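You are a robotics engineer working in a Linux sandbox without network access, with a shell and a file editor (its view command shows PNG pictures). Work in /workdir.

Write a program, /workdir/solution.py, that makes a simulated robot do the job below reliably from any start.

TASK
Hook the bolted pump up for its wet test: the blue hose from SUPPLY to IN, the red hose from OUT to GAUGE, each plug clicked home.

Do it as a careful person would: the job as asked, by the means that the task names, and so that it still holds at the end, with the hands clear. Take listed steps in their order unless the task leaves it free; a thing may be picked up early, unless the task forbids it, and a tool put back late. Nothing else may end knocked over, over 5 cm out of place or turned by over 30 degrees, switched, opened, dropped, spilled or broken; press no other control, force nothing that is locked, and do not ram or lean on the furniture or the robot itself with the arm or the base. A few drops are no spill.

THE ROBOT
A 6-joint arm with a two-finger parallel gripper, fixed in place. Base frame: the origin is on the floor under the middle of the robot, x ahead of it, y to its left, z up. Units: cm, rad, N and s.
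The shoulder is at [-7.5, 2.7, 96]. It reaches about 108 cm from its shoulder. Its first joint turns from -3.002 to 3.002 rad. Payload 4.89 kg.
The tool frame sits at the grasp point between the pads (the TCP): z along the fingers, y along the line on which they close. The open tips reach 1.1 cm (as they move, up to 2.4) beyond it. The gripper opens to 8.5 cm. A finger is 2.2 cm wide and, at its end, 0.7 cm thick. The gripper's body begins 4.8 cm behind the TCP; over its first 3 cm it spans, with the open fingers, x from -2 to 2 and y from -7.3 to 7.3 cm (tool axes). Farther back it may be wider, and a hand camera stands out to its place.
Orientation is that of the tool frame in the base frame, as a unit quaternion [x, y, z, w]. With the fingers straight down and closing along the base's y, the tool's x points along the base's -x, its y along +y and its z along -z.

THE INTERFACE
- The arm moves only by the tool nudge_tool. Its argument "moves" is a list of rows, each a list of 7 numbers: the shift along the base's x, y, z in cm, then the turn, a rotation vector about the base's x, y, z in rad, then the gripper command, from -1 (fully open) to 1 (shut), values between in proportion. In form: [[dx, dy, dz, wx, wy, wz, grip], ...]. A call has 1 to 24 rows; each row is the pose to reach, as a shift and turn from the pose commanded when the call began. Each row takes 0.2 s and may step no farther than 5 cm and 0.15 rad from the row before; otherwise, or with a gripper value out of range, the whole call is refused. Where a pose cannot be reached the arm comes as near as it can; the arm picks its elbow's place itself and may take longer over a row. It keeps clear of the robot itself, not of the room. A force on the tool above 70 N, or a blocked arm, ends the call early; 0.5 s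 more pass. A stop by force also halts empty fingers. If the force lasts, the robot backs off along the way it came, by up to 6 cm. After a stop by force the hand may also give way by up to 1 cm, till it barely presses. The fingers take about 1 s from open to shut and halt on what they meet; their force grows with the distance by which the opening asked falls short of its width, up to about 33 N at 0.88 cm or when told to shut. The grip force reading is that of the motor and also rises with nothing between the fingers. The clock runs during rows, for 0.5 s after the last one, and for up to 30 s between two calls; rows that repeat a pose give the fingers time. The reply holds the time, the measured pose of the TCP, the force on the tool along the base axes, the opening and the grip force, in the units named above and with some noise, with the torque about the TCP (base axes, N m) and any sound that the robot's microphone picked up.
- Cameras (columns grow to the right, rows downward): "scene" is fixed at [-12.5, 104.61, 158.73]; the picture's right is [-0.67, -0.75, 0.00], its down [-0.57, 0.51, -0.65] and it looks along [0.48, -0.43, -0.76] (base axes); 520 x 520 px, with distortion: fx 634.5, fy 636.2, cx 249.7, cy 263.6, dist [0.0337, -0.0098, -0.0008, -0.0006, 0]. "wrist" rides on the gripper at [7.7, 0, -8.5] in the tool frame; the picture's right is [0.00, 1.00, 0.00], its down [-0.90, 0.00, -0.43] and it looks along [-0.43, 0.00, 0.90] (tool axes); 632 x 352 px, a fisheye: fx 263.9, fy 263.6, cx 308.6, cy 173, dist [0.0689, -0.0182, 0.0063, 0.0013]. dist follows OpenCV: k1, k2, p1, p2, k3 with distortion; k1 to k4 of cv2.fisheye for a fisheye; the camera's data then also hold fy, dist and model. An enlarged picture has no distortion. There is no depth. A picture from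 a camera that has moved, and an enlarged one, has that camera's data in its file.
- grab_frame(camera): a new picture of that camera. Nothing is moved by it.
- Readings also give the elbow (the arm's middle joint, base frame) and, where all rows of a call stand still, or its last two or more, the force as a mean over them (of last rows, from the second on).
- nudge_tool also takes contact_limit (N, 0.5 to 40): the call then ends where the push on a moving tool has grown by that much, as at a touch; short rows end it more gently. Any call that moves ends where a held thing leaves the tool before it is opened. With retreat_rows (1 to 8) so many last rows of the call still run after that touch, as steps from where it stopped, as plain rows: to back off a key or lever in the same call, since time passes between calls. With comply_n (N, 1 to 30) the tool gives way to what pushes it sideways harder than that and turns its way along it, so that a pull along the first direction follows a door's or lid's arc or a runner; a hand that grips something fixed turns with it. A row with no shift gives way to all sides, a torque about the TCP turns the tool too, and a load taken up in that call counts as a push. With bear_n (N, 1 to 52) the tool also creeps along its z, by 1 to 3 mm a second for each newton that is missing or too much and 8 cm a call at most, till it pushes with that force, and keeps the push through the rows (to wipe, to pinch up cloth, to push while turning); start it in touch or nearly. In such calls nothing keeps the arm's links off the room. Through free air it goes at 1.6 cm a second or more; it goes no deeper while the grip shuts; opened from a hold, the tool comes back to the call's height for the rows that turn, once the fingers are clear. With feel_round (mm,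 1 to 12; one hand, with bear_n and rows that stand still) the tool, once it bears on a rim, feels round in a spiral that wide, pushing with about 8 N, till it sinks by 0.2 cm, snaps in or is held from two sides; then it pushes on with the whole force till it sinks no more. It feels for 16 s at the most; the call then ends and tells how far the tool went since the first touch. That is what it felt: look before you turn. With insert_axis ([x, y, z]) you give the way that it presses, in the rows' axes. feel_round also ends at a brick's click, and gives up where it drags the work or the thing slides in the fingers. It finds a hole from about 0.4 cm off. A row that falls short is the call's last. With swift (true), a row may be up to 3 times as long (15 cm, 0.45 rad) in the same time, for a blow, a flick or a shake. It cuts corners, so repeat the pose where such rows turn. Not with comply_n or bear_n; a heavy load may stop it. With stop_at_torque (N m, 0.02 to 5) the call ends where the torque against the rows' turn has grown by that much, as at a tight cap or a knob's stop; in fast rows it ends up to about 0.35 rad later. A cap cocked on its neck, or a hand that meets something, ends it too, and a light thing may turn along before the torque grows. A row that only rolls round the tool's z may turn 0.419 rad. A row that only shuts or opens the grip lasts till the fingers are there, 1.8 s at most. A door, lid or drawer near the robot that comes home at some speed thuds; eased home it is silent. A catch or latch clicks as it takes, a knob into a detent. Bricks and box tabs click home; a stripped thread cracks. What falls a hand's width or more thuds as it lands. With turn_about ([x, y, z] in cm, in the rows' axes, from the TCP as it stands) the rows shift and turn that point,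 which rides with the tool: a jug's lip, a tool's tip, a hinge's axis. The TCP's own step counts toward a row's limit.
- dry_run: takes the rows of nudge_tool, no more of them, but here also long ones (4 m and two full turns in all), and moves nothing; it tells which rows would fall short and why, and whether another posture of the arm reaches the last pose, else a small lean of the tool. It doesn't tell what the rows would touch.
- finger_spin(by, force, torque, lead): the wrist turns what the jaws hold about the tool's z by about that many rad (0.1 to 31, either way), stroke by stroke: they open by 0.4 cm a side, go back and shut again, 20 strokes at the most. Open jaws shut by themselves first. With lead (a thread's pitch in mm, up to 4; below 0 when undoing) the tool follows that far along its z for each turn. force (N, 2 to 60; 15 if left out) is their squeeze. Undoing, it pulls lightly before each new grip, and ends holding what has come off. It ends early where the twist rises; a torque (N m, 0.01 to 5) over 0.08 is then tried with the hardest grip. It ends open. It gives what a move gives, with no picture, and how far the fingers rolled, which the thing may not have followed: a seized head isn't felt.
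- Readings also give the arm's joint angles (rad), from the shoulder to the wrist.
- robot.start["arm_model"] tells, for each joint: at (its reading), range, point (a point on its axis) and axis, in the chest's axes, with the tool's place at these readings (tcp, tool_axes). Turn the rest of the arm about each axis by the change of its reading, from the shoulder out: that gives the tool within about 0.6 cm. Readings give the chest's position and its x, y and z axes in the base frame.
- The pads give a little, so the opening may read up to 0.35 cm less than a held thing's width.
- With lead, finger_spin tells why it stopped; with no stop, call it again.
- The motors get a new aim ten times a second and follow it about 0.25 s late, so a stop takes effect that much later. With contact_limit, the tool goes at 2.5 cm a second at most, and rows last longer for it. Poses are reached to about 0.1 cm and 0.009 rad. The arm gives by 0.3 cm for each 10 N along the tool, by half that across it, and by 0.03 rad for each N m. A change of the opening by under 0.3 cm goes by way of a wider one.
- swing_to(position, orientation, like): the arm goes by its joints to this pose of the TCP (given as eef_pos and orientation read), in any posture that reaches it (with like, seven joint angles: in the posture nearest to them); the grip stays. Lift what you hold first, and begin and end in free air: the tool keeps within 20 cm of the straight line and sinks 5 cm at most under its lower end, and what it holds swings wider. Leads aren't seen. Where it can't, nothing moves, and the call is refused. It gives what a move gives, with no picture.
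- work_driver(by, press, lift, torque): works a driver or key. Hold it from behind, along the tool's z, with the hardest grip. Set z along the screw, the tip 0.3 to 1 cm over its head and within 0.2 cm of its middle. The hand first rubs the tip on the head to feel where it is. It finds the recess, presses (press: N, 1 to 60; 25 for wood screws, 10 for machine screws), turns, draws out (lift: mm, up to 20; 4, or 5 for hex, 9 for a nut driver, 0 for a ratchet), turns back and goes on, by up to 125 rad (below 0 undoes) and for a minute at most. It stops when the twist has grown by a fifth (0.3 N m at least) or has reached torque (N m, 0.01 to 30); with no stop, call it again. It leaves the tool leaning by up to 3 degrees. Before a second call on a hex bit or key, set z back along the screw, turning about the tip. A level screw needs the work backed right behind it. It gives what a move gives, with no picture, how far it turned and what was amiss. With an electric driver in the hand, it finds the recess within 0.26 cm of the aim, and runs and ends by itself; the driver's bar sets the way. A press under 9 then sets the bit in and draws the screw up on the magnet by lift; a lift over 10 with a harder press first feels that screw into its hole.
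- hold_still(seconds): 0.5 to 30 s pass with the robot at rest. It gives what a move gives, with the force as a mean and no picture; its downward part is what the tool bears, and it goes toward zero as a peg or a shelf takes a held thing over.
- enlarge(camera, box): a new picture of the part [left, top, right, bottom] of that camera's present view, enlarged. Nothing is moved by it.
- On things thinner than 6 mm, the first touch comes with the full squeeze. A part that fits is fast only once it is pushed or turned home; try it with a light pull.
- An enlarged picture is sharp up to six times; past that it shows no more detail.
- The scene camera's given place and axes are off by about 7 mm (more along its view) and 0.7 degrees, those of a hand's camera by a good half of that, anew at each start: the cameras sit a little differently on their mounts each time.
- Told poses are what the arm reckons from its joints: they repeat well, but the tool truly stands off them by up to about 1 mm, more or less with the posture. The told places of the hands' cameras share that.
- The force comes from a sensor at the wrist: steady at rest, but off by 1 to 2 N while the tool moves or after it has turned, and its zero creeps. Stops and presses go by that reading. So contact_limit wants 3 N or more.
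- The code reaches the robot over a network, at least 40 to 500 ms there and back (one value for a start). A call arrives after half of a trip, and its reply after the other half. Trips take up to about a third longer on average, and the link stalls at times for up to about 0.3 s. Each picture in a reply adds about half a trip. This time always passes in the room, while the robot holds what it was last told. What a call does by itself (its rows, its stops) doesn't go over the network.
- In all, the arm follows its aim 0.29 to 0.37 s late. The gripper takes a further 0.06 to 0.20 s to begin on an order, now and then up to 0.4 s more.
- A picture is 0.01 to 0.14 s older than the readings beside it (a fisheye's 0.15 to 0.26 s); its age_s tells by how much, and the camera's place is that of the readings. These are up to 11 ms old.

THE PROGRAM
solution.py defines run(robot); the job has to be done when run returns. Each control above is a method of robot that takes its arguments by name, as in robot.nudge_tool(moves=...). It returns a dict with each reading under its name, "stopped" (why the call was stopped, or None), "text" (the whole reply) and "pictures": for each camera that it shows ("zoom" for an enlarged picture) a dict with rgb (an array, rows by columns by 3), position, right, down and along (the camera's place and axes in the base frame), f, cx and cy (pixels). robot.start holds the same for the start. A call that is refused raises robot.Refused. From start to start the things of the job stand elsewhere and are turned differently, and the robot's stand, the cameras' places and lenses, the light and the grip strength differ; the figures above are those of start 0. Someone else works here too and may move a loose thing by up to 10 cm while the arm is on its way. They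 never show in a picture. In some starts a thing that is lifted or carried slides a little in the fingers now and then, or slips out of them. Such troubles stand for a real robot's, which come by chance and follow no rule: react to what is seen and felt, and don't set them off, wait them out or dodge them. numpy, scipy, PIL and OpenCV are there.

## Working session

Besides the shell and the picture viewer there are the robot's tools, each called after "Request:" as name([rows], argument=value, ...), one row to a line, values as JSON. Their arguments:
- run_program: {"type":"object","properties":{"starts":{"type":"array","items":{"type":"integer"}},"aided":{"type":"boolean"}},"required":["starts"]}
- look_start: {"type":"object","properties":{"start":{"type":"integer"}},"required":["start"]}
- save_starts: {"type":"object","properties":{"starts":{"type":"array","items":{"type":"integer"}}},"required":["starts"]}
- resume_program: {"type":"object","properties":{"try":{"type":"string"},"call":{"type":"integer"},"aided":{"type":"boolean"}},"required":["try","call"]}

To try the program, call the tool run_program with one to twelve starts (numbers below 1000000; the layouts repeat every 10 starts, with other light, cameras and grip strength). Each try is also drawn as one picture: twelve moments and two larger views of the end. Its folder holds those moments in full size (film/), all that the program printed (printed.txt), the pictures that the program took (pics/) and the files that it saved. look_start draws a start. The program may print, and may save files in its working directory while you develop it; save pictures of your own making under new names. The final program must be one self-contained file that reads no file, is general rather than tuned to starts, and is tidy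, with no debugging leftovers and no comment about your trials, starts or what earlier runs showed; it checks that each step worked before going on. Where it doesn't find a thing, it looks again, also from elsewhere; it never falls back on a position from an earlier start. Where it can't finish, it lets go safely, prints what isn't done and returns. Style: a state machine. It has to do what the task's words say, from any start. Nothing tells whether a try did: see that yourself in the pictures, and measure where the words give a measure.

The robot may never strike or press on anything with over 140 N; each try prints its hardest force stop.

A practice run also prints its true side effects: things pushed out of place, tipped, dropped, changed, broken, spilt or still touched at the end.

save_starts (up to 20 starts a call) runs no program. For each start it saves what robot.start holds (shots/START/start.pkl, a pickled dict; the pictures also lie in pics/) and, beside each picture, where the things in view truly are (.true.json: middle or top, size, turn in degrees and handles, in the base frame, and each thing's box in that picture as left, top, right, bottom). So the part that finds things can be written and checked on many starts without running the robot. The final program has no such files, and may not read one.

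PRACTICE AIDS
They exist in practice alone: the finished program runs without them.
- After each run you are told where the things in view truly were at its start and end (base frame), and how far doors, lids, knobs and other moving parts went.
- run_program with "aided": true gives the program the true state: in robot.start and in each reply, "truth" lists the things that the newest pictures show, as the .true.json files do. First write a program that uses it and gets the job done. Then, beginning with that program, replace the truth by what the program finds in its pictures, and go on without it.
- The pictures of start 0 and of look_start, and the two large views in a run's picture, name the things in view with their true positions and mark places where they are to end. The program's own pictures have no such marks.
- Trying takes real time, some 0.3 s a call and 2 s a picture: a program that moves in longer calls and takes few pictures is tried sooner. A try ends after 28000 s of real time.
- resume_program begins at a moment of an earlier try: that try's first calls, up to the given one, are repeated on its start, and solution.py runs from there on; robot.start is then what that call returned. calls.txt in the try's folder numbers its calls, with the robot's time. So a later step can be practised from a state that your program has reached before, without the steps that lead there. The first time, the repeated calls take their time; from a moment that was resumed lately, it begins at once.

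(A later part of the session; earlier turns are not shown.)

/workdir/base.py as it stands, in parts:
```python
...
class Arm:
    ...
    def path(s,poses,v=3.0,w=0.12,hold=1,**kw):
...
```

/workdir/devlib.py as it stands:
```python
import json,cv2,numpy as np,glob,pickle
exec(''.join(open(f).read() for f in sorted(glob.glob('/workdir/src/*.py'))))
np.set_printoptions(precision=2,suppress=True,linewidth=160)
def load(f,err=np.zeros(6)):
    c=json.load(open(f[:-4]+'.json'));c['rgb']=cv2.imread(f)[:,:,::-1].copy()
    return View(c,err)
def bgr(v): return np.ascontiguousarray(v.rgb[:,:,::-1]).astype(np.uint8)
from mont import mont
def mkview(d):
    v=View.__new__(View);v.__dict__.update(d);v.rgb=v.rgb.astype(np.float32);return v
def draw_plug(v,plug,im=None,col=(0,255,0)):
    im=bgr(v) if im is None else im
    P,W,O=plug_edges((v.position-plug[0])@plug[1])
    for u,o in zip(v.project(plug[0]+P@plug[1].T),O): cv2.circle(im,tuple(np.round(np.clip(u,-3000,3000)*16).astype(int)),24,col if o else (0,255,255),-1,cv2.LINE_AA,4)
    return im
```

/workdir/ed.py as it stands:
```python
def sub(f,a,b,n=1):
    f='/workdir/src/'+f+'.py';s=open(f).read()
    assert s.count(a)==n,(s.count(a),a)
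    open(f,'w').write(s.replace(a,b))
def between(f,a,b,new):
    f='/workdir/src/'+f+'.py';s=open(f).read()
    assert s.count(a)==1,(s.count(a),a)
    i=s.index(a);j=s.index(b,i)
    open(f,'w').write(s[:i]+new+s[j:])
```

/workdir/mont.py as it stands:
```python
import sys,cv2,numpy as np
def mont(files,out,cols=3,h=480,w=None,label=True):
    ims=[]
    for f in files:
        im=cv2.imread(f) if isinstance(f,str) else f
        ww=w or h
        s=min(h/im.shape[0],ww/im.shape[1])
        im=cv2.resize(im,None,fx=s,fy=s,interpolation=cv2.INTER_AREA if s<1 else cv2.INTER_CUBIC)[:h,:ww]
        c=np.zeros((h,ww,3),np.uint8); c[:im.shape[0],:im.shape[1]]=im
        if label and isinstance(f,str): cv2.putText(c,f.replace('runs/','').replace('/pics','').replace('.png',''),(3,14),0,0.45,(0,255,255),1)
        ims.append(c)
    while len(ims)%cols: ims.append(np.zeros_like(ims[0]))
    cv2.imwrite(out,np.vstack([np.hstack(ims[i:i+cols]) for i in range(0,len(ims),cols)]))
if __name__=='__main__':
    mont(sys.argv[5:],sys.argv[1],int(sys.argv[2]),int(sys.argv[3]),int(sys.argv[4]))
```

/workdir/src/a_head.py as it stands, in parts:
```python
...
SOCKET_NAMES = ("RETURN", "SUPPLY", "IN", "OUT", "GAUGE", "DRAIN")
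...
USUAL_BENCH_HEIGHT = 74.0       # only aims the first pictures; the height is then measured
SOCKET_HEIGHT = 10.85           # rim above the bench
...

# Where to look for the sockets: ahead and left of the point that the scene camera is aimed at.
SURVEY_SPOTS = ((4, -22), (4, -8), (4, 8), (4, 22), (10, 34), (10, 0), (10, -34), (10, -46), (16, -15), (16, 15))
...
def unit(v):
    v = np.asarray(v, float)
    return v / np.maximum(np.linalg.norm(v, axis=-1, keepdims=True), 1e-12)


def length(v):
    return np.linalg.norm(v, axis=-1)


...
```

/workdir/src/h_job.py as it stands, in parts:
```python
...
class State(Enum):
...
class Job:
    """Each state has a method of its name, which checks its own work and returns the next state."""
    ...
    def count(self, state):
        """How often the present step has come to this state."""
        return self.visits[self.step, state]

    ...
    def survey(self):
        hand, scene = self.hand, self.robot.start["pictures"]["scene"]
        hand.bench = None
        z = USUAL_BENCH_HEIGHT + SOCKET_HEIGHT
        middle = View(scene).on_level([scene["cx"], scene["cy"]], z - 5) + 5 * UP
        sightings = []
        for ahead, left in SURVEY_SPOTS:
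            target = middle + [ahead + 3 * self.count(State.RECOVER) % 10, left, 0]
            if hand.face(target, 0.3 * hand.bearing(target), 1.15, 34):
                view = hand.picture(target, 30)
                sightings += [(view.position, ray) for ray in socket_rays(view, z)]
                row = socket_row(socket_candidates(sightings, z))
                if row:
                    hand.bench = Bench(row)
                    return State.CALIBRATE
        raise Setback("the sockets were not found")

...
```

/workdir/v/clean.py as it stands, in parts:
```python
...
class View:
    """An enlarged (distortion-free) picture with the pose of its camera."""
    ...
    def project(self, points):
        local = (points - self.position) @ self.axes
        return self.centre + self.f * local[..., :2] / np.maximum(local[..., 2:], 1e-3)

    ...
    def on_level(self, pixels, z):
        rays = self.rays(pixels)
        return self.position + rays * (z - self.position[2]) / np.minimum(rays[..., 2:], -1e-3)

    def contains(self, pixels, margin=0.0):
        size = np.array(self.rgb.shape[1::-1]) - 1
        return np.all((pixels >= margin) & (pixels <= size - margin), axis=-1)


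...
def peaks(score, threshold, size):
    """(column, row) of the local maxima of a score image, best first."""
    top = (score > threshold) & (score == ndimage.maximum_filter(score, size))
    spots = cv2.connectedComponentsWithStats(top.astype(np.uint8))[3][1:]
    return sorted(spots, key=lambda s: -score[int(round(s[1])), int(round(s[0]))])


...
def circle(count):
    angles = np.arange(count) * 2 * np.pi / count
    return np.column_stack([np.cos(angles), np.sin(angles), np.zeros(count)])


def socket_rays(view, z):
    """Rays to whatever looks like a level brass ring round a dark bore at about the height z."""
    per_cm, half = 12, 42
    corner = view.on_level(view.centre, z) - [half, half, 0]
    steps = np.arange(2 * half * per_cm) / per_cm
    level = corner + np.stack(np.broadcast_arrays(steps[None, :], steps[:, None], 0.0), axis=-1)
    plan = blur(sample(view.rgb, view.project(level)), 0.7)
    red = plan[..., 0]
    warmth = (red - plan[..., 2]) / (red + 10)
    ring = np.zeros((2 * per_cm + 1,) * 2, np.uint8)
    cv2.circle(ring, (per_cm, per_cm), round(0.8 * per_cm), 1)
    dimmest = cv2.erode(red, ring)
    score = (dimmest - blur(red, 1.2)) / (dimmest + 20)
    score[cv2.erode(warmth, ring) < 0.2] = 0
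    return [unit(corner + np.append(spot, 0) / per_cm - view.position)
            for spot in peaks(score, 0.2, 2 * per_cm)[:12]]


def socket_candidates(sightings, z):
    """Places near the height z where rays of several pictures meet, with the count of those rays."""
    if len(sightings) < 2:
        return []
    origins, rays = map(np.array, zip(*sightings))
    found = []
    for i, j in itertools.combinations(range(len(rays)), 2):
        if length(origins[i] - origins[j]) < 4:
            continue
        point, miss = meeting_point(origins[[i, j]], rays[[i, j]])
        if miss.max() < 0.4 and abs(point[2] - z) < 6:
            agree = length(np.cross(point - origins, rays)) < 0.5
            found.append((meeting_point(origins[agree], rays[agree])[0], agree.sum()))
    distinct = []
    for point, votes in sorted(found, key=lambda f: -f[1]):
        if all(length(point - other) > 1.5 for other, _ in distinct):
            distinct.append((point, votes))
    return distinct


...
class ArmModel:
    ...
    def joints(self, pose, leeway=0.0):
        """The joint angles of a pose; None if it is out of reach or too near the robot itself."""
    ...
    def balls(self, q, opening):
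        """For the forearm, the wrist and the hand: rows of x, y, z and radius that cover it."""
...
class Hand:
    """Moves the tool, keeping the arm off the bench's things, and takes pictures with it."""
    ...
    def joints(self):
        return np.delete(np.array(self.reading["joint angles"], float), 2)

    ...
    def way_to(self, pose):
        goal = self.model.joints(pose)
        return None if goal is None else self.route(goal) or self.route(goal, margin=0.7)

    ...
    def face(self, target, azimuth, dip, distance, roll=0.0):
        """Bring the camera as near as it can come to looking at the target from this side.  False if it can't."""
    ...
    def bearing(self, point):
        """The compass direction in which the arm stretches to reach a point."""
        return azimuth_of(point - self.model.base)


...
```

```bash
cd /workdir && cat > t33.py <<'E'
from devlib import *
IN=[(41,64.1),(41,54.1),(46,59.1),(41,59.1),(41,54.1),(46,64.1),(51,54.1),(51,54.1),(56,54.1),(46,54.1)]
R=[]
for s in range(100):
    try: st=pickle.load(open(f'shots/{s}/start.pkl','rb'))
    except Exception as e: continue
    sc=st['pictures']['scene'];z=USUAL_BENCH_HEIGHT+SOCKET_HEIGHT
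    m=View(sc).on_level([sc['cx'],sc['cy']],z-5)
    w=st['pictures']['wrist']
    class Rb: start=st
    h=Hand(Rb)
    R.append([s,*(m[:2]-IN[s%10]),*sc['position'],*(np.array(st['eef_pos'][:2])-IN[s%10]),st['eef_pos'][2],w['f'],*h.eye,*h.model.base])
R=np.array(R)
print(len(R))
print('s dx dy | cam | eef-IN z | f | eye | base')
print(R.min(0));print(R.max(0));print(R.mean(0));print(R.std(0))
o=np.argsort(R[:,1]);print(R[o[:5]]);print(R[o[-8:]])
o=np.argsort(R[:,2]);print(R[o[:8]]);print(R[o[-5:]])
print(R[np.isin(R[:,0],[31,33])])
E
python t33.py; cat src/e_world.py
```

```text
100
s dx dy | cam | eef-IN z | f | eye | base
[  0.   -12.4  -14.81 -29.67 -40.33 134.74 -60.2  -49.38 102.18 263.9    7.61  -0.08  -8.49   5.97  -0.03  95.98]
[ 99.     9.2   23.8   36.8  121.29 194.87  18.03   6.31 112.84 263.9    7.77   0.08  -8.3    6.03   0.02  96.03]
[ 49.5   -3.75   2.18   4.9   67.31 158.28 -22.8  -15.03 107.37 263.9    7.68  -0.    -8.45   6.    -0.    96.  ]
[28.87  4.35  8.73 14.43 55.1  11.97 21.44 13.59  3.04  0.    0.04  0.04  0.03  0.01  0.01  0.01]
[[ 66.   -12.4    7.84  31.5   47.3  175.88 -18.78 -21.57 111.48 263.9    7.66  -0.05  -8.46   5.99   0.    96.  ]
 [ 62.   -11.77  10.99   1.22  26.26 163.97  -6.31 -22.92 104.98 263.9    7.69   0.02  -8.47   6.01  -0.01  95.99]
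 [ 14.   -11.32  12.82  -7.18  23.64 163.62   3.31  -8.89 103.85 263.9    7.67   0.03  -8.46   6.01  -0.01  96.01]
 [ 64.    -9.48  12.06   1.41  13.77 165.45  -5.36 -26.64 107.61 263.9    7.69   0.08  -8.43   5.99   0.    96.01]
 [ 37.    -9.16   7.44  20.01  -3.37 154.86 -52.91   5.32 110.52 263.9    7.66  -0.01  -8.47   5.99   0.    96.  ]]
[[ 99.     3.89  -9.17 -18.71 105.48 145.37  10.66 -41.91 109.84 263.9    7.68   0.06  -8.42   6.     0.01  96.02]
 [  2.     4.23   7.46  28.78   1.21 151.93 -27.23 -18.67 110.57 263.9    7.7   -0.03  -8.42   6.     0.01  96.  ]
 [ 23.     4.54  -1.4   -6.78 115.89 156.34 -39.38  -3.29 104.17 263.9    7.7   -0.05  -8.43   5.99   0.    95.99]
 [ 51.     4.78   6.17   4.21 -23.81 182.18 -52.8    5.68 104.18 263.9    7.67  -0.04  -8.45   5.99   0.01  96.  ]
 [ 63.     5.33  14.01   0.45 -36.43 155.75 -21.28 -14.75 102.86 263.9    7.61   0.    -8.42   5.98  -0.01  96.01]
 [ 13.     6.58  15.33   8.5   -4.32 142.7  -28.69   2.04 105.32 263.9    7.64   0.01  -8.3    5.99   0.02  96.  ]
 [ 33.     7.93 -13.04  -5.47 113.52 159.01  11.56 -35.91 111.67 263.9    7.66  -0.03  -8.45   6.01   0.    96.  ]
 [ 70.     9.2    9.51   3.91  -6.02 144.62 -60.2   -6.45 107.15 263.9    7.74  -0.04  -8.46   5.99   0.01  96.02]]
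[[ 31.     2.   -14.81  -1.61 104.81 160.55  18.03 -36.96 110.73 263.9    7.72   0.08  -8.45   6.    -0.02  95.98]
 [ 30.    -1.77 -14.03  -7.58 113.71 152.04  10.43 -32.43 111.56 263.9    7.66   0.05  -8.47   6.     0.    95.99]
 [ 10.    -3.26 -13.94  15.33 106.26 164.65   3.83 -45.98 107.75 263.9    7.75   0.04  -8.46   5.98  -0.01  96.  ]
 [ 33.     7.93 -13.04  -5.47 113.52 159.01  11.56 -35.91 111.67 263.9    7.66  -0.03  -8.45   6.01   0.    96.  ]
 [ 25.    -2.45 -10.21 -14.03 119.25 135.49 -10.73 -32.99 103.41 263.9    7.67   0.02  -8.46   6.    -0.01  95.99]
 [ 95.    -2.21  -9.8    5.76  98.95 166.49   6.2  -45.8  103.93 263.9    7.71  -0.05  -8.43   6.01   0.01  95.99]
 [ 11.    -3.55  -9.48  12.3  108.92 158.14  -6.45 -27.41 108.7  263.9    7.73  -0.06  -8.45   5.98   0.    96.  ]
 [ 99.     3.89  -9.17 -18.71 105.48 145.37  10.66 -41.91 109.84 263.9    7.68   0.06  -8.42   6.     0.01  96.02]]
[[ 34.    -7.98  15.48  14.35 -15.45 135.56 -31.85  -9.63 110.83 263.9    7.71  -0.05  -8.45   6.02   0.02  95.99]
 [ 35.    -1.2   18.44  12.58 -34.49 152.7  -26.33 -25.45 111.65 263.9    7.68  -0.03  -8.46   6.01   0.02  95.99]
 [ 83.    -4.58  21.11 -24.56   8.64 142.47 -51.29  -4.01 106.35 263.9    7.63  -0.03  -8.47   6.01   0.    96.01]
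 [ 76.    -5.38  21.55  27.55  -9.36 134.74 -12.17  -6.92 110.02 263.9    7.68  -0.05  -8.47   5.97   0.    96.01]
 [  3.     0.89  23.8  -24.28  17.7  142.71 -12.73 -14.29 112.84 263.9    7.74   0.    -8.45   6.01   0.    96.  ]]
[[ 31.     2.   -14.81  -1.61 104.81 160.55  18.03 -36.96 110.73 263.9    7.72   0.08  -8.45   6.    -0.02  95.98]
 [ 33.     7.93 -13.04  -5.47 113.52 159.01  11.56 -35.91 111.67 263.9    7.66  -0.03  -8.45   6.01   0.    96.  ]]
# ---------------------------------------------------------------- the bench and the arm as models

# Boxes (from, to) of each unit about the middle of its two sockets: backward, to the left, up from the bench.
MANIFOLD_BOXES = [((-2.8, -9.7, 0), (19.5, 9.7, 0.6)), ((-1.6, -7.4, 0), (1.6, 7.4, 8.8))]
TANK_BOXES = MANIFOLD_BOXES + [((4.8, -7.2, 0), (19.5, 7.2, 17.5)), ((10.0, -2.3, 0), (14.8, 2.3, 19.2))]
STAND_BOXES = MANIFOLD_BOXES + [((0.0, -4.5, 0), (14.0, 4.5, 5.0)), ((8.0, -4.5, 0), (9.5, -3.1, 17.0)),
                                ((6.5, -7.5, 15.0), (10.5, -0.1, 22.5))]
PUMP_BOXES = [((-6.2, -11.0, 0), (19.0, 11.0, 0.6)), ((-2.0, -4.5, 0), (17.0, 4.5, 10.0)),
              ((-1.4, -8.3, 3.5), (1.4, 8.3, 9.0))]


class Bench:
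    """The sockets, and the fixed things round them as boxes."""

    def __init__(self, sockets):
        self.sockets = sockets
        self.top = np.mean([sockets[name][2] for _, name in STEPS]) - SOCKET_HEIGHT
        self.left = unit((sockets["GAUGE"] - sockets["SUPPLY"]) * [1, 1, 0])
        self.back = np.cross(self.left, UP)
        self.handy = unit(self.left - self.back)        # the side of a socket where a loose end is easiest to grip
        self.middle = np.append((sockets["IN"] + sockets["OUT"])[:2] / 2, self.top)
        boxes = []
        for k, unit_boxes in enumerate((TANK_BOXES, PUMP_BOXES, STAND_BOXES)):
            a, b = (sockets[name] for name in SOCKET_NAMES[2 * k:2 * k + 2])
            axes = frame(UP, np.cross(b - a, UP))
            origin = np.append((a + b)[:2] / 2, self.top)
            for low, high in np.array(unit_boxes):
                boxes.append((origin + axes @ (low + high) / 2, axes, (high - low) / 2))
            boxes += [(p - 1.5 * UP, axes, np.array([1.0, 1.0, 1.5])) for p in (a, b)]
        centres, axes, self.halves = map(np.array, zip(*boxes))
        self.axes = np.hstack(axes)
        self.centres = np.einsum("ni,nij->nj", centres, axes)

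    def distance(self, points):
        """From each point to the nearest fixed surface; below zero inside."""
        beyond = np.abs((points @ self.axes).reshape(-1, *self.centres.shape) - self.centres) - self.halves
        to_boxes = length(np.maximum(beyond, 0)) + np.minimum(beyond.max(-1), 0)
        return np.minimum(to_boxes.min(-1), points[:, 2] - self.top)

    def is_open(self, points):
        """Whether a hose could be at these points: outside the fixed things and in front of the chart."""
        return (self.distance(points) > 0.15) & ((points - self.middle) @ self.back < 20)

    def hides(self, point, eye):
        """Whether a fixed thing covers part of a plug at this point."""
        sight = point + unit(eye - point) * np.arange(2.0, length(eye - point), 0.7)[:, None]
        return bool(np.any(self.distance(sight) < np.clip(self.distance(point[None])[0], 0, 0.8)))


def finger_reach(opening):
    """How far the fingertips stand beyond the TCP."""
    return 2.4 - 1.3 * (max(opening - 1.0, 0.0) / 7.5) ** 2.2


def hand_balls(opening):
    """Rows of x, y, z (tool axes) and radius that cover the hand and its camera."""
    tip, gap = finger_reach(opening), opening / 2
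    balls = [(0, 0, z, 4.0) for z in (-10, -13, -16, -19, -22, -26)]
    balls += [(0, y, -6.8, 2.1) for y in (-2, 0, 2)]
    balls += [(-3.8, y, -9.2, 2.0) for y in (-1, 1)]
    balls += [(8.2, 0, -9.6, 2.1), (5.5, 0, -11.3, 1.5)]
    for side in (-1, 1):
        for x in (-1, 1):
            balls += [(x * (FINGER_HALF_WIDTH - 0.1), side * (gap + y), tip - 0.1, 0.1) for y in (0.1, 0.6)]
            balls += [(x * 0.55, side * (gap + 0.6), tip - z, 0.6) for z in (1.2, 2.4, 3.6)]
        balls += [(0, side * (gap + 1.6), tip - 5.0, 1.5), (0, side * (4.0 + 0.35 * gap), -5.5, 1.7),
                  (0, side * 4.5, -8.0, 1.7)]
    return np.array(balls, float)


def gap_between(balls, others):
    return np.min(length(balls[:, None, :3] - others[:, :3]) - balls[:, None, 3] - others[:, 3], initial=np.inf)


class ArmModel:
    """Kinematics of the six joints, in the elbow-up posture."""

    def __init__(self, start):
        model = start["arm_model"]
        points, axes = np.array(model["point"]), np.array(model["axis"])
        self.base = np.array(start["chest position"]) + points[0]
        self.upper, self.fore = (length(np.cross(points[b] - points[a], axes[1])) for a, b in ((1, 3), (3, 4)))
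        self.fore_offset, self.offset = (points[[4, 5]] - points[0]) @ axes[1]
        self.link = abs((points[6] - points[5]) @ axes[5])
        self.hand = (np.array(model["tcp"]) - points[5]) @ axes[6]
        self.range = np.delete(np.array(model["range"]), 2, axis=0) + [0.17, -0.17]
        self.range[2] = 0.3, 2.74                   # neither stretched out nor folded up
        self.range[4] = 0.3, np.pi - 0.3            # nor with the wrist's axes in line

    def joints(self, pose, leeway=0.0):
        """The joint angles of a pose; None if it is out of reach or too near the robot itself."""
        position, axes = pose
        wrist = position - self.hand * axes[:, 2] - self.base
        if length(wrist[:2]) < self.offset + 12:
            return None
        pan = azimuth_of(wrist) - np.arcsin(self.offset / length(wrist[:2]))
        out, side = heading(pan), heading(pan + np.pi / 2)
        link = unit(np.cross(axes[:, 2], side))
        far, high = (wrist - self.link * link) @ out, (wrist - self.link * link)[2]
        bend = (far ** 2 + high ** 2 - self.upper ** 2 - self.fore ** 2) / (2 * self.upper * self.fore)
        if abs(bend) > 1:
            return None
        elbow = np.arccos(bend)
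        lift = np.arctan2(far, high) - np.arctan2(self.fore * np.sin(elbow), self.upper + self.fore * bend)
        roll = np.arctan2(link @ axes[:, 1], -link @ axes[:, 0])
        q = np.array([pan, lift, elbow, lift + elbow + np.arctan2(link[2], link @ out),
                      angle(axes[:, 2], side), roll])
        in_range = np.all((q > self.range[:, 0] - leeway) & (q < self.range[:, 1] + leeway))
        clear_of_body = lift > np.interp(pan, *LEAST_LIFT) - leeway
        return q if in_range and clear_of_body and (q[4] < 1.9 or self.hand_to_forearm(q) > 1 - 10 * leeway) else None

    def hand_to_forearm(self, q):
        forearm, _, hand = self.balls(q, GRIP_OPENING)
        return gap_between(hand, forearm)

    def chain(self, q):
        """Elbow, the three corners of the wrist, and the tool's axes."""
        out, side = heading(q[0]), heading(q[0] + np.pi / 2)
        elbow = self.base + self.fore_offset * side + self.upper * (np.sin(q[1]) * out + np.cos(q[1]) * UP)
        first = elbow + self.fore * (np.sin(q[1] + q[2]) * out + np.cos(q[1] + q[2]) * UP)
        second = first + (self.offset - self.fore_offset) * side
        link = heading(q[0], q[1] + q[2] - q[3])
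        z = np.cos(q[4]) * side + np.sin(q[4]) * np.cross(side, link)
        x = -np.cos(q[5]) * link - np.sin(q[5]) * np.cross(z, link)
        return elbow, first, second, second + self.link * link, frame(z, x)

    def pose(self, q):
        *_, wrist, axes = self.chain(q)
        return wrist + self.hand * axes[:, 2], axes

    def balls(self, q, opening):
        """For the forearm, the wrist and the hand: rows of x, y, z and radius that cover it."""
        elbow, first, second, third, axes = self.chain(q)
        wrist = np.vstack([np.linspace(first - 1.5 * unit(second - first), second, 5),
                           np.linspace(second - 2.5 * unit(third - second), third, 5)])
        hand = hand_balls(opening)
        hand[:, :3] = third + self.hand * axes[:, 2] + hand[:, :3] @ axes.T
        return np.insert(np.linspace(elbow, first, 10), 3, 6.2, axis=1), np.insert(wrist, 3, 4.5, axis=1), hand
```

```bash
cd /workdir && cat > t34.py <<'E'
from devlib import *
import re,os
from multiprocessing import Pool
IN=[(41,64.1),(41,54.1),(46,59.1),(41,59.1),(41,54.1),(46,64.1),(51,54.1),(51,54.1),(56,54.1),(46,54.1)]
OFF=[-24.4,-16.8,0,13.77,30.6,38.2];z=84.85
def one(d):
    s=int(d.split('start')[1]);S=np.array([[IN[s%10][0],IN[s%10][1]+o,z] for o in OFF])
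    out=[]
    for f in sorted(glob.glob(d+'/pics/*zoom.png'))[:(20 if s in(31,33) else 4)]:
        v=load(f)
        if v.f>420: continue
        R=socket_rays(v,z);P=np.array([v.position+r*(z-v.position[2])/r[2] for r in R]).reshape(-1,3)
        inside=v.contains(v.project(S),15)
        D=length(P[:,None]-S)
        hit=D.min(0,initial=99)<1.8
        out.append((s,os.path.basename(f),int(inside.sum()),np.nonzero(inside&~hit)[0].tolist(),[(p[:2]-IN[s%10]).round().tolist() for p,m in zip(P,D.min(1)) if m>1.8]))
    return out
ds=sorted(glob.glob('runs/045_*')+glob.glob('runs/047_*')+glob.glob('runs/056_*'))
A=sum(Pool(4).map(one,ds),[])
print(len(A),'pictures',sum(a[2] for a in A),'in view',sum(len(a[3]) for a in A),'missed',sum(len(a[4]) for a in A),'false')
for a in A:
    if a[3] or a[4]: print(a)
E
time python t34.py; nproc
```

```text
150 pictures 491 in view 4 missed 51 false
(10, '002_zoom.png', 2, [], [[-12.0, -59.0], [-5.0, -55.0], [-5.0, -51.0], [-5.0, -48.0]])
(10, '004_zoom.png', 3, [], [[-6.0, -44.0]])
(10, '007_zoom.png', 4, [], [[-0.0, 12.0]])
(11, '002_zoom.png', 2, [], [[-5.0, -50.0], [-5.0, -47.0], [-5.0, -54.0]])
(15, '002_zoom.png', 3, [], [[-7.0, -49.0], [-8.0, -45.0]])
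(19, '002_zoom.png', 3, [], [[-6.0, -49.0], [-6.0, -45.0]])
(21, '002_zoom.png', 3, [], [[-5.0, -49.0], [-5.0, -46.0], [-5.0, -53.0]])
(22, '010_zoom.png', 4, [2], [])
(23, '002_zoom.png', 3, [], [[-4.0, -45.0]])
(24, '002_zoom.png', 4, [], [[-6.0, -44.0]])
(25, '002_zoom.png', 2, [], [[-6.0, -47.0], [-6.0, -51.0], [-6.0, -54.0]])
(29, '002_zoom.png', 3, [], [[-7.0, -44.0]])
(30, '002_zoom.png', 3, [], [[-7.0, -51.0], [-7.0, -55.0], [-7.0, -48.0], [3.0, -64.0]])
(30, '004_zoom.png', 3, [], [[-7.0, -45.0]])
(31, '002_zoom.png', 2, [], [[-4.0, -55.0], [6.0, -63.0], [-4.0, -51.0], [-4.0, -48.0], [-4.0, -61.0]])
(31, '005_zoom.png', 3, [], [[-5.0, -45.0]])
(31, '017_zoom.png', 0, [], [[-3.0, -58.0], [7.0, -66.0], [-3.0, -50.0], [-3.0, -54.0]])
(31, '030_zoom.png', 2, [], [[5.0, -63.0], [-5.0, -48.0]])
(31, '045_zoom.png', 0, [], [[7.0, -66.0]])
(32, '002_zoom.png', 3, [], [[-6.0, -50.0], [-6.0, -53.0], [-6.0, -46.0]])
(33, '002_zoom.png', 2, [], [[-3.0, -51.0], [-3.0, -54.0], [-3.0, -47.0]])
(33, '016_zoom.png', 0, [], [[8.0, -65.0], [1.0, -64.0]])
(33, '019_zoom.png', 0, [], [[8.0, -68.0]])
(33, '043_zoom.png', 0, [], [[8.0, -65.0]])
(33, '046_zoom.png', 0, [], [[8.0, -68.0]])
(35, '010_zoom.png', 3, [3], [])
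(36, '009_zoom.png', 4, [2], [])
(39, '005_zoom.png', 4, [0], [])
2
real	0m13.173s
user	0m21.742s
sys	0m3.359s
```

```bash
cd /workdir && python - <<'E'
from ed import *
between('a_head','# Where to look for the sockets','\n\n# ------','''# Where to look for the sockets: a grid about the point that the scene camera is aimed at.
SURVEY_GRID = 12.0 * np.array(list(itertools.product(range(-2, 3), range(-7, 8), [0])))
SURVEY_PICTURES = 30
''')
sub('c_sockets','def socket_candidates(','''def next_spot(spots, visited, leads):
    """The index of an unvisited spot near one of the leads at which few pictures have been aimed."""
    gaps = length(spots[:, None] - leads)
    costs = (gaps + 8 * (gaps[visited] < 18).sum(0)).min(1)
    costs[visited] = np.inf
    return costs.argmin()


def socket_candidates(''')
sub('c_sockets','''def socket_rays(view, z):
    """Rays to whatever looks like a level brass ring round a dark bore at about the height z."""''','''def brass_rings(view, z):
    """Where the things that look like a level brass ring round a dark bore would be, if at the height z."""''')
sub('c_sockets','''    return [unit(corner + np.append(spot, 0) / per_cm - view.position)
            for spot in peaks(score, 0.2, 2 * per_cm)[:12]]''','''    return [corner + np.append(spot, 0) / per_cm for spot in peaks(score, 0.2, 2 * per_cm)[:12]]''')
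between('h_job','        sightings = []\n        for ahead, left in SURVEY_SPOTS','                row = socket_row','''        attempt = self.count(State.RECOVER)
        spots = middle + SURVEY_GRID + [5 * attempt % 12, 7 * attempt % 12, 0]
        visited, leads, sightings = [], [middle], []
        while len(visited) < SURVEY_PICTURES:
            visited.append(next_spot(spots, visited, leads))
            target = spots[visited[-1]]
            if hand.face(target, 0.3 * hand.bearing(target), 1.15, 34):
                view = hand.picture(target, 30)
                rings = brass_rings(view, z)
                leads += rings
                sightings += [(view.position, unit(ring - view.position)) for ring in rings]
''')
E
cat > t35.py <<'E'
from devlib import *
import devlib,sys,time
from multiprocessing import Pool
IN=[(41,64.1),(41,54.1),(46,59.1),(41,59.1),(41,54.1),(46,64.1),(51,54.1),(51,54.1),(56,54.1),(46,54.1)]
OFF=[-24.4,-16.8,0,13.77,30.6,38.2];z=84.85
def one(a):
    s,ex=a;rng=np.random.default_rng(s)
    st=pickle.load(open(f'shots/{s}/start.pkl','rb'))
    sc=st['pictures']['scene'];sc['position']=np.array(sc['position'])+ex*np.array([rng.choice([-10,10]),rng.choice([-20,20]),0])
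    S=np.array([[IN[s%10][0],IN[s%10][1]+o,z] for o in OFF])
    F=np.array([[IN[s%10][0]+x,IN[s%10][1]+y,75] for x,y in((-5,-58),(-5,-53),(-5,-49),(7,-70),(-12,-63))])
    class Rb: start=st
    J=Job(Rb);h=J.hand;n=[0,0,0]
    def travel(p):
        n[1]+=len(h.way_to(p))*.2+.9
        q=h.model.joints(p);h.reading=dict(h.reading,eef_pos=p[0],orientation=Rotation.from_matrix(p[1]).as_quat());h.reading['joint angles']=np.insert(q,2,0);h.aim=p
        n[2]=max(n[2],np.vstack(h.model.balls(q,8.5))[:,0].max()-S[0,0])
    h.travel=travel
    def picture(t,r):
        n[0]+=1;v=View.__new__(View);p,A=h.pose;v.position=p+A@h.eye;v.axes=A@h.eye_axes;return v
    h.picture=picture
    def rings(v,z):
        out=[]
        for p in np.vstack([S,F]):
            l=(p-v.position)@v.axes
            if l[2]>0 and abs(l[0]/l[2])<.68 and -.68<l[1]/l[2]<.3 and rng.random()>.08:
                r=unit(p+rng.normal(0,.06,3)-v.position);out.append(v.position+r*(z-v.position[2])/r[2])
        return out
    devlib.brass_rings=rings
    t=time.process_time()
    try: J.survey();e=max(length(h.bench.sockets[k]-p) for k,p in zip(SOCKET_NAMES,S))
    except Setback: e=99
    return s,*n,e,time.process_time()-t
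for ex in(0,1):
    R=np.array(Pool(2).map(one,[(s,ex) for s in range(100)]))
    print('ex',ex,'pics/time/farthest/err/cpu mean',R.mean(0)[1:],'max',R.max(0)[1:],'fail',R[R[:,4]>2][:,0],np.bincount(R[:,1].astype(int)))
E
time python t35.py
```

```text
ex 0 pics/time/farthest/err/cpu mean [ 7.15 21.94  3.47  0.29  0.44] max [18.   93.8  11.02  1.1   2.1 ] fail [] [ 0  0  0  0 11 18 20 14 16  5  3  6  5  0  0  0  1  0  1]
ex 1 pics/time/farthest/err/cpu mean [ 6.89 19.94  4.15  0.3   0.44] max [ 20.   110.8   23.47   0.86   4.8 ] fail [] [ 0  0  0  0  8 13 36 16  9  8  4  2  1  2  0  0  0  0  0  0  1]
real	0m46.972s
user	1m28.989s
sys	0m0.271s
```

```bash
cd /workdir && python - <<'E'
from devlib import *
ims=[]
for f in('runs/056_start31/pics/012_zoom.png','runs/056_start33/pics/011_zoom.png'):
    v=load(f);im=bgr(v);IN=(41,54.1) if '31/' in f else (41,59.1)
    for dx in range(0,61,10):
        for dy in range(0,81,10):
            u=v.project(np.array([IN[0]+dx,IN[1]+dy,74.]));u=tuple(np.clip(u,-999,2000).astype(int).tolist());cv2.circle(im,u,2,(0,255,0),-1);cv2.putText(im,f'{dx},{dy}',u,0,.35,(255,255,0))
    ims.append(im)
mont(ims+['shots/63/pics/000_scene.png','shots/35/pics/000_scene.png'],'v/m.png',2,650,650)
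E
```

```text
(no output)
```

View /workdir/v/m.png

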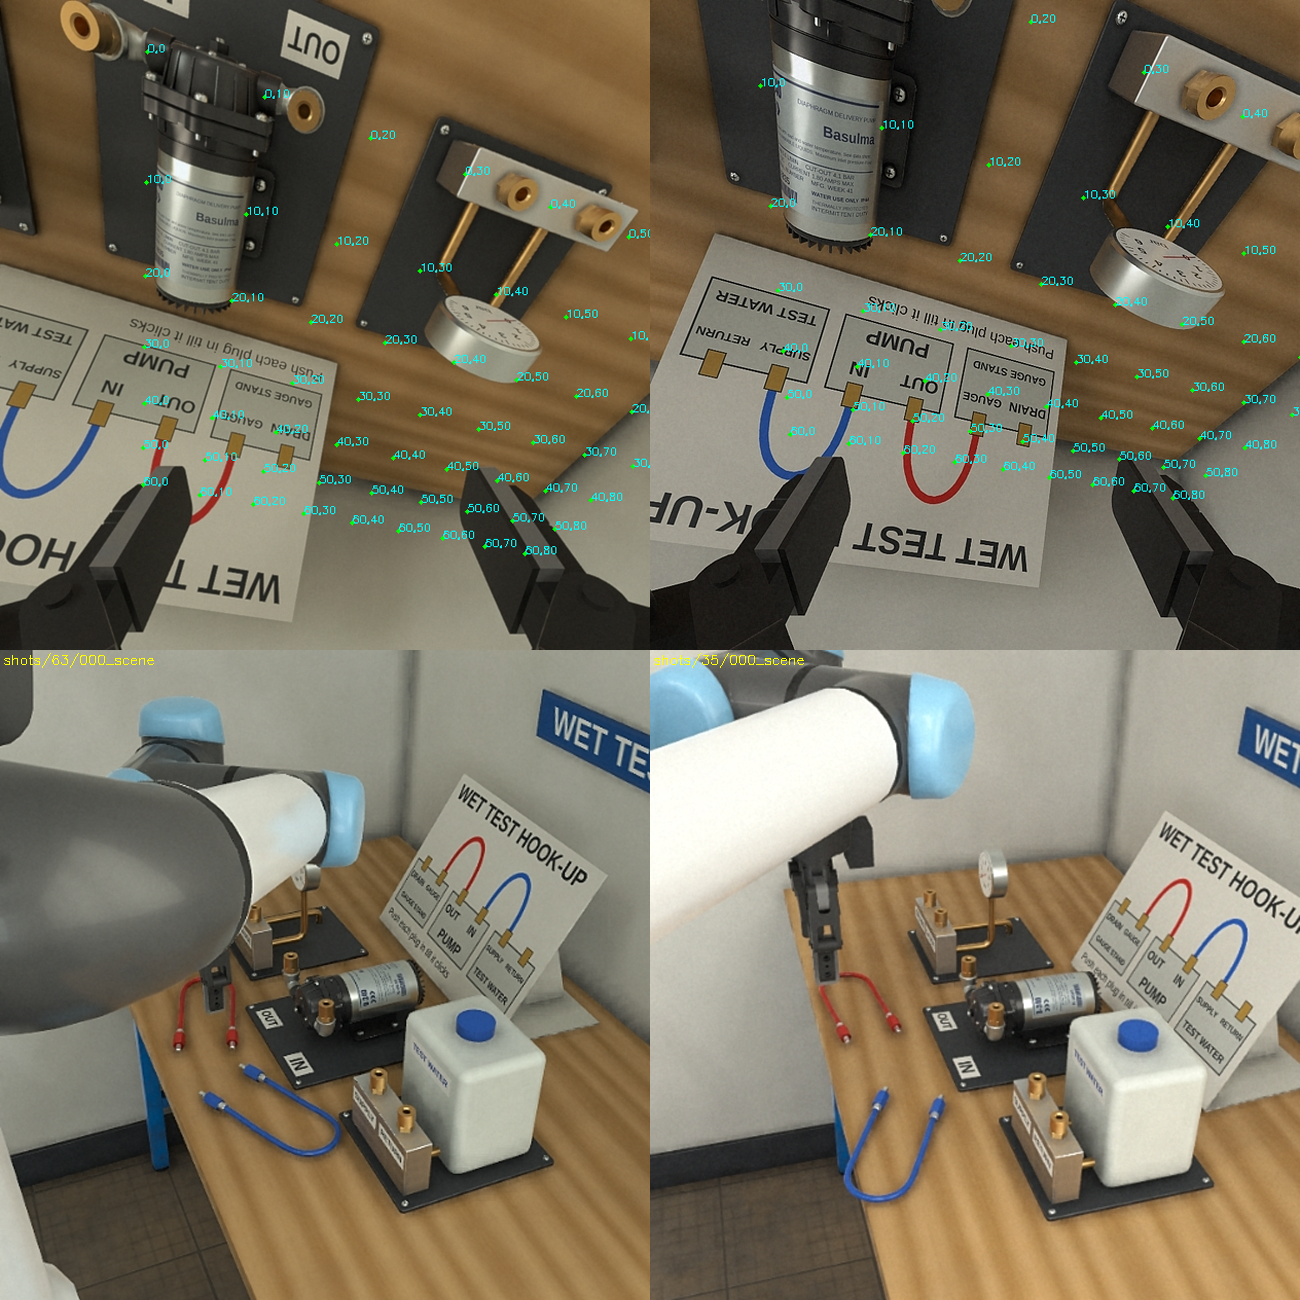

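```bash
cd /workdir && python - <<'E'
from ed import *
sub('a_head','range(-2, 3), range(-7, 8), [0]','range(-2, 2), range(-5, 7), [0]')
sub('h_job','[5 * attempt % 12, 7 * attempt % 12, 0]','[3 * attempt % 7, 7 * attempt % 12, 0]')
E
python t35.py
cat > stop2.py <<'E'
def find(self):
    S=self.hand.bench.sockets;I=S['IN'];OFF=[-24.4,-16.8,0,13.77,30.6,38.2]
    T=np.array([41+5*round((I[0]-41)/5),54.1+5*round((I[1]-54.1)/5),84.85])
    print('S',*[(S[n]-T-[0,o,0]).round(1) for n,o in zip(SOCKET_NAMES,OFF)]);self.seated=set(SOCKET_NAMES)
    return State.END
Job.find=find
E
cat src/*.py dev.py > solution.py
```

```text
ex 0 pics/time/farthest/err/cpu mean [ 6.86 21.01  3.1   0.29  0.45] max [16.   73.7  10.95  1.1   2.17] fail [] [ 0  0  0  0 11 19 20 21 14  5  3  1  2  1  1  1  1]
ex 1 pics/time/farthest/err/cpu mean [ 6.85 20.05  3.68  0.31  0.44] max [ 20.   114.2   23.47   0.89   3.98] fail [] [ 0  0  0  0  7 14 35 18 10  8  2  2  2  1  0  0  0  0  0  0  1]
```

Request:
run_program(starts=[31,33,70,63,66,62,83,76,99,51,95,64], aided=true)

```text
start 31: the program ran to its end; ended at 777 s after 299 calls; force stops 0; side effects: none; picture: runs/061_start31/film.png
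truly, at the start (base frame, cm): blue test hose middle [34.0, 33.1, 74.5]; blue hose plug middle [27.3, 40.8, 74.8], turned 48.0 degrees; blue hose plug middle [33.8, 45.5, 74.8], turned 50.0 degrees; red test hose middle [22.1, 74.0, 74.5]; red hose plug middle [22.8, 62.5, 74.8], turned 34.0 degrees; red hose plug middle [30.1, 65.7, 74.8], turned 34.0 degrees; valve plate middle [48.7, -5.0, 74.7], turned -90.0 degrees; piston middle [37.0, 2.4, 74.8], turned -90.0 degrees
truly, at the end (base frame, cm): blue test hose middle [43.3, 45.3, 95.2]; blue hose plug middle [41.0, 37.3, 85.9], turned 154.0 degrees; blue hose plug middle [41.0, 54.1, 85.9], turned -2.0 degrees; red test hose middle [41.4, 76.4, 96.3]; red hose plug middle [41.0, 84.7, 85.9], turned 180.0 degrees; red hose plug middle [41.0, 67.9, 85.9], turned -139.0 degrees; wobble plate middle [28.0, -4.0, 74.6], turned -90.0 degrees
[162.2] swivel ('blue', 'IN')
[221.0] swivel ('blue', 'IN')
[269.5] fetch ('blue', 'IN')
INSPECT: a close picture doesn't show the plug where it was seen before
[392.9] swivel ('blue', 'IN')
[392.9] fetch ('blue', 'IN')
INSPECT: a close picture doesn't show the plug where it was seen before
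CARRY: a move was stopped: stopped in row 9: the held thing left the tool; the commanded pose is now the measured one

start 33: the program ran to its end; ended at 471 s after 221 calls; force stops 0; side effects: none; picture: runs/061_start33/film.png
truly, at the start (base frame, cm): blue test hose middle [31.6, 48.8, 74.5]; blue hose plug middle [23.0, 56.7, 74.8], turned 37.0 degrees; blue hose plug middle [30.1, 60.3, 74.8], turned 38.0 degrees; red test hose middle [29.5, 80.7, 74.5]; red hose plug middle [22.3, 71.6, 74.8], turned -8.0 degrees; red hose plug middle [29.9, 69.1, 74.8], turned -8.0 degrees; piston middle [37.0, 7.4, 74.8], turned -90.0 degrees; valve plate middle [48.7, 0.0, 74.7], turned -90.0 degrees; piston middle [37.0, 2.7, 74.8], turned -90.0 degrees
truly, at the end (base frame, cm): blue test hose middle [41.5, 50.9, 96.3]; blue hose plug middle [41.0, 42.3, 85.9], turned 56.0 degrees; blue hose plug middle [41.0, 59.1, 85.9], turned -7.0 degrees; red test hose middle [41.4, 81.4, 96.3]; red hose plug middle [41.0, 89.7, 85.9], turned -175.0 degrees; red hose plug middle [41.0, 72.9, 85.9], turned -144.0 degrees; wobble plate middle [28.0, 1.0, 74.6], turned -90.0 degrees
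    follow None thud F [-3.   3.4 -1.5] w 1.48 h 6.06
CARRY: a move was stopped: stopped in row 3: the held thing left the tool; the commanded pose is now the measured one
[269.3] relay ('red', 'OUT')
CARRY: the fingers hold no plug: they are 0.65 cm apart

start 70: the program ran to its end; ended at 457 s after 185 calls; force stops 0; side effects: none; picture: runs/061_start70/film.png
truly, at the start (base frame, cm): blue test hose middle [26.5, 46.8, 74.5]; blue hose plug middle [23.0, 57.8, 74.8], turned 7.0 degrees; blue hose plug middle [31.0, 57.5, 74.8], turned 8.0 degrees; red test hose middle [25.3, 88.5, 74.5]; red hose plug middle [23.4, 77.0, 74.8], turned 21.0 degrees; red hose plug middle [31.2, 78.5, 74.8], turned 21.0 degrees
truly, at the end (base frame, cm): blue test hose middle [41.6, 55.8, 96.3]; blue hose plug middle [41.0, 47.3, 85.9], turned 59.0 degrees; blue hose plug middle [41.0, 64.1, 85.9], turned -6.0 degrees; red test hose middle [41.4, 86.4, 96.3]; red hose plug middle [40.9, 94.7, 85.9], turned -167.0 degrees; red hose plug middle [41.0, 77.9, 85.9], turned -140.0 degrees
[269.2] relay ('red', 'OUT')

start 63: the program ran to its end; ended at 369 s after 160 calls; force stops 0; side effects: none; picture: runs/061_start63/film.png
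truly, at the start (base frame, cm): blue test hose middle [31.6, 48.8, 74.5]; blue hose plug middle [23.0, 56.7, 74.8], turned 37.0 degrees; blue hose plug middle [30.1, 60.3, 74.8], turned 38.0 degrees; red test hose middle [29.5, 80.7, 74.5]; red hose plug middle [22.3, 71.6, 74.8], turned -8.0 degrees; red hose plug middle [29.9, 69.1, 74.8], turned -8.0 degrees
truly, at the end (base frame, cm): blue test hose middle [41.7, 50.9, 96.3]; blue hose plug middle [41.0, 42.3, 85.9], turned 59.0 degrees; blue hose plug middle [41.0, 59.1, 85.9], turned -12.0 degrees; red test hose middle [41.5, 81.3, 96.3]; red hose plug middle [41.0, 89.7, 85.9], turned -176.0 degrees; red hose plug middle [41.0, 72.9, 85.9], turned -142.0 degrees

start 66: the program ran to its end; ended at 441 s after 176 calls; force stops 0; side effects: none; picture: runs/061_start66/film.png
truly, at the start (base frame, cm): blue test hose middle [37.1, 47.8, 74.5]; blue hose plug middle [31.5, 57.9, 74.8], turned 19.0 degrees; blue hose plug middle [39.4, 59.2, 74.8], turned 20.0 degrees; red test hose middle [36.2, 90.7, 74.5]; red hose plug middle [36.6, 79.1, 74.8], turned 32.0 degrees; red hose plug middle [44.0, 82.1, 74.8], turned 32.0 degrees
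truly, at the end (base frame, cm): blue test hose middle [51.6, 45.8, 96.3]; blue hose plug middle [51.0, 37.3, 85.9], turned 51.0 degrees; blue hose plug middle [51.0, 54.1, 85.9], turned 1.0 degrees; red test hose middle [51.8, 76.2, 96.3]; red hose plug middle [51.1, 84.7, 85.9], turned 163.0 degrees; red hose plug middle [51.0, 67.8, 85.9], turned -131.0 degrees; piston middle [47.0, 2.4, 74.8], turned -90.0 degrees; piston middle [47.0, -2.3, 74.8], turned -90.0 degrees
[262.7] relay ('red', 'OUT')

start 62: the program ran to its end; ended at 506 s after 214 calls; force stops 0; side effects: none; picture: runs/061_start62/film.png
truly, at the start (base frame, cm): blue test hose middle [37.9, 38.7, 74.5]; blue hose plug middle [30.7, 47.5, 74.8], turned 37.0 degrees; blue hose plug middle [38.1, 50.4, 74.8], turned 38.0 degrees; red test hose middle [36.7, 89.4, 74.5]; red hose plug middle [28.9, 80.8, 74.8], turned -12.0 degrees; red hose plug middle [36.3, 77.8, 74.8], turned -12.0 degrees; piston middle [42.0, 7.4, 74.8], turned -90.0 degrees
truly, at the end (base frame, cm): blue test hose middle [46.7, 50.6, 96.2]; blue hose plug middle [46.0, 42.3, 85.9], turned 59.0 degrees; blue hose plug middle [46.0, 59.1, 85.9], turned -9.0 degrees; red test hose middle [46.5, 81.4, 96.3]; red hose plug middle [46.0, 89.7, 85.9], turned -177.0 degrees; red hose plug middle [46.0, 72.9, 85.9], turned -136.0 degrees
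CARRY: the fingers hold no plug: they are 1.40 cm apart
RECOVER: a move was stopped: stopped in row 1: the held thing left the tool; the commanded pose is now the measured one
CARRY: the fingers hold no plug: they are 1.04 cm apart
[319.5] relay ('red', 'OUT')

start 83: the program ran to its end; ended at 347 s after 160 calls; force stops 0; side effects: none; picture: runs/061_start83/film.png
truly, at the start (base frame, cm): blue test hose middle [31.6, 48.8, 74.5]; blue hose plug middle [23.0, 56.7, 74.8], turned 37.0 degrees; blue hose plug middle [30.1, 60.3, 74.8], turned 38.0 degrees; red test hose middle [29.5, 80.7, 74.5]; red hose plug middle [22.3, 71.6, 74.8], turned -8.0 degrees; red hose plug middle [29.9, 69.1, 74.8], turned -8.0 degrees
truly, at the end (base frame, cm): blue test hose middle [41.6, 50.8, 96.3]; blue hose plug middle [41.0, 42.3, 85.9], turned 59.0 degrees; blue hose plug middle [41.0, 59.1, 85.9], turned -14.0 degrees; red test hose middle [41.5, 81.4, 96.3]; red hose plug middle [41.0, 89.7, 85.9], turned -173.0 degrees; red hose plug middle [41.0, 72.9, 85.9], turned -144.0 degrees

start 76: the program ran to its end; ended at 398 s after 172 calls; force stops 0; side effects: none; picture: runs/061_start76/film.png
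truly, at the start (base frame, cm): blue test hose middle [37.1, 47.8, 74.5]; blue hose plug middle [31.5, 57.9, 74.8], turned 19.0 degrees; blue hose plug middle [39.4, 59.2, 74.8], turned 20.0 degrees; red test hose middle [36.2, 90.7, 74.5]; red hose plug middle [36.6, 79.1, 74.8], turned 32.0 degrees; red hose plug middle [44.0, 82.1, 74.8], turned 32.0 degrees
truly, at the end (base frame, cm): blue test hose middle [51.5, 45.9, 96.2]; blue hose plug middle [51.0, 37.3, 85.9], turned 59.0 degrees; blue hose plug middle [51.0, 54.1, 85.9], turned 6.0 degrees; red test hose middle [51.6, 76.4, 96.3]; red hose plug middle [51.0, 84.7, 85.9], turned 174.0 degrees; red hose plug middle [51.0, 67.9, 85.9], turned -135.0 degrees
[228.5] relay ('red', 'OUT')

start 99: the program ran to its end; ended at 474 s after 217 calls; force stops 0; side effects: none; picture: runs/061_start99/film.png
truly, at the start (base frame, cm): blue test hose middle [31.0, 35.6, 74.5]; blue hose plug middle [26.9, 46.5, 74.8], turned 10.0 degrees; blue hose plug middle [34.9, 46.5, 74.8], turned 11.0 degrees; red test hose middle [30.5, 84.0, 74.5]; red hose plug middle [27.5, 72.8, 74.8], turned 16.0 degrees; red hose plug middle [35.5, 73.5, 74.8], turned 16.0 degrees; valve plate middle [53.7, -5.0, 74.7], turned -90.0 degrees; piston middle [42.0, 2.4, 74.8], turned -90.0 degrees; piston middle [42.0, -2.3, 74.8], turned -90.0 degrees
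truly, at the end (base frame, cm): blue test hose middle [46.7, 46.4, 96.1]; blue hose plug middle [46.0, 37.3, 85.9], turned 55.0 degrees; blue hose plug middle [45.9, 54.2, 85.9], turned -1.0 degrees; red test hose middle [46.5, 76.4, 96.3]; red hose plug middle [46.0, 84.7, 85.9], turned 178.0 degrees; red hose plug middle [46.0, 67.9, 85.9], turned -134.0 degrees; piston middle [42.0, -2.3, 74.8], turned -90.0 degrees; wobble plate middle [33.0, -4.0, 74.6], turned -90.0 degrees
CARRY: a move was stopped: stopped in row 7: the held thing left the tool; the commanded pose is now the measured one
CARRY: the fingers hold no plug: they are 0.64 cm apart
[319.9] relay ('red', 'OUT')

start 51: the program ran to its end; ended at 328 s after 157 calls; force stops 0; side effects: none; picture: runs/061_start51/film.png
truly, at the start (base frame, cm): blue test hose middle [34.0, 33.1, 74.5]; blue hose plug middle [27.3, 40.8, 74.8], turned 48.0 degrees; blue hose plug middle [33.8, 45.5, 74.8], turned 50.0 degrees; red test hose middle [22.1, 74.0, 74.5]; red hose plug middle [22.8, 62.5, 74.8], turned 34.0 degrees; red hose plug middle [30.1, 65.7, 74.8], turned 34.0 degrees
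truly, at the end (base frame, cm): blue test hose middle [42.7, 44.3, 95.7]; blue hose plug middle [41.0, 37.3, 85.9], turned 62.0 degrees; blue hose plug middle [41.1, 54.1, 85.9], turned -38.0 degrees; red test hose middle [41.6, 76.3, 96.3]; red hose plug middle [41.0, 84.7, 85.9], turned 174.0 degrees; red hose plug middle [41.0, 67.9, 85.9], turned -139.0 degrees

start 95: the program ran to its end; ended at 364 s after 168 calls; force stops 0; side effects: none; picture: runs/061_start95/film.png
truly, at the start (base frame, cm): blue test hose middle [27.0, 49.2, 74.5]; blue hose plug middle [28.6, 60.6, 74.8], turned -20.0 degrees; blue hose plug middle [35.6, 56.9, 74.8], turned -17.0 degrees; red test hose middle [29.2, 88.7, 74.5]; red hose plug middle [26.3, 77.5, 74.8], turned 16.0 degrees; red hose plug middle [34.2, 78.3, 74.8], turned 16.0 degrees; piston middle [42.0, 12.4, 74.8], turned -90.0 degrees; valve plate middle [53.7, 5.0, 74.7], turned -90.0 degrees; piston middle [42.0, 7.7, 74.8], turned -90.0 degrees; wobble plate middle [33.0, 6.0, 74.6], turned -90.0 degrees; diaphragm middle [54.7, -7.0, 74.5], turned -90.0 degrees; drive housing middle [43.7, -7.0, 75.2], turned -90.0 degrees
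truly, at the end (base frame, cm): blue test hose middle [46.5, 55.8, 96.3]; blue hose plug middle [46.0, 47.3, 85.9], turned 53.0 degrees; blue hose plug middle [46.0, 64.1, 85.9], turned -1.0 degrees; red test hose middle [46.2, 86.4, 96.3]; red hose plug middle [45.9, 94.7, 85.9], turned -158.0 degrees; red hose plug middle [46.0, 77.9, 85.9], turned -139.0 degrees; piston middle [42.0, 7.7, 74.8], turned -90.0 degrees

start 64: the program ran to its end; ended at 346 s after 156 calls; force stops 0; side effects: none; picture: runs/061_start64/film.png
truly, at the start (base frame, cm): blue test hose middle [31.1, 32.8, 74.5]; blue hose plug middle [26.9, 43.6, 74.8], turned 11.0 degrees; blue hose plug middle [34.9, 43.8, 74.8], turned 12.0 degrees; red test hose middle [28.7, 77.5, 74.5]; red hose plug middle [23.6, 67.1, 74.8], turned 4.0 degrees; red hose plug middle [31.5, 66.2, 74.8], turned 4.0 degrees; piston middle [37.0, 2.4, 74.8], turned -90.0 degrees; piston middle [37.0, -2.3, 74.8], turned -90.0 degrees
truly, at the end (base frame, cm): blue test hose middle [41.5, 45.8, 96.3]; blue hose plug middle [41.0, 37.3, 85.9], turned 54.0 degrees; blue hose plug middle [41.0, 54.1, 85.9], turned 1.0 degrees; red test hose middle [41.5, 76.4, 96.3]; red hose plug middle [41.0, 84.7, 85.9], turned 177.0 degrees; red hose plug middle [41.0, 67.9, 85.9], turned -139.0 degrees
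```

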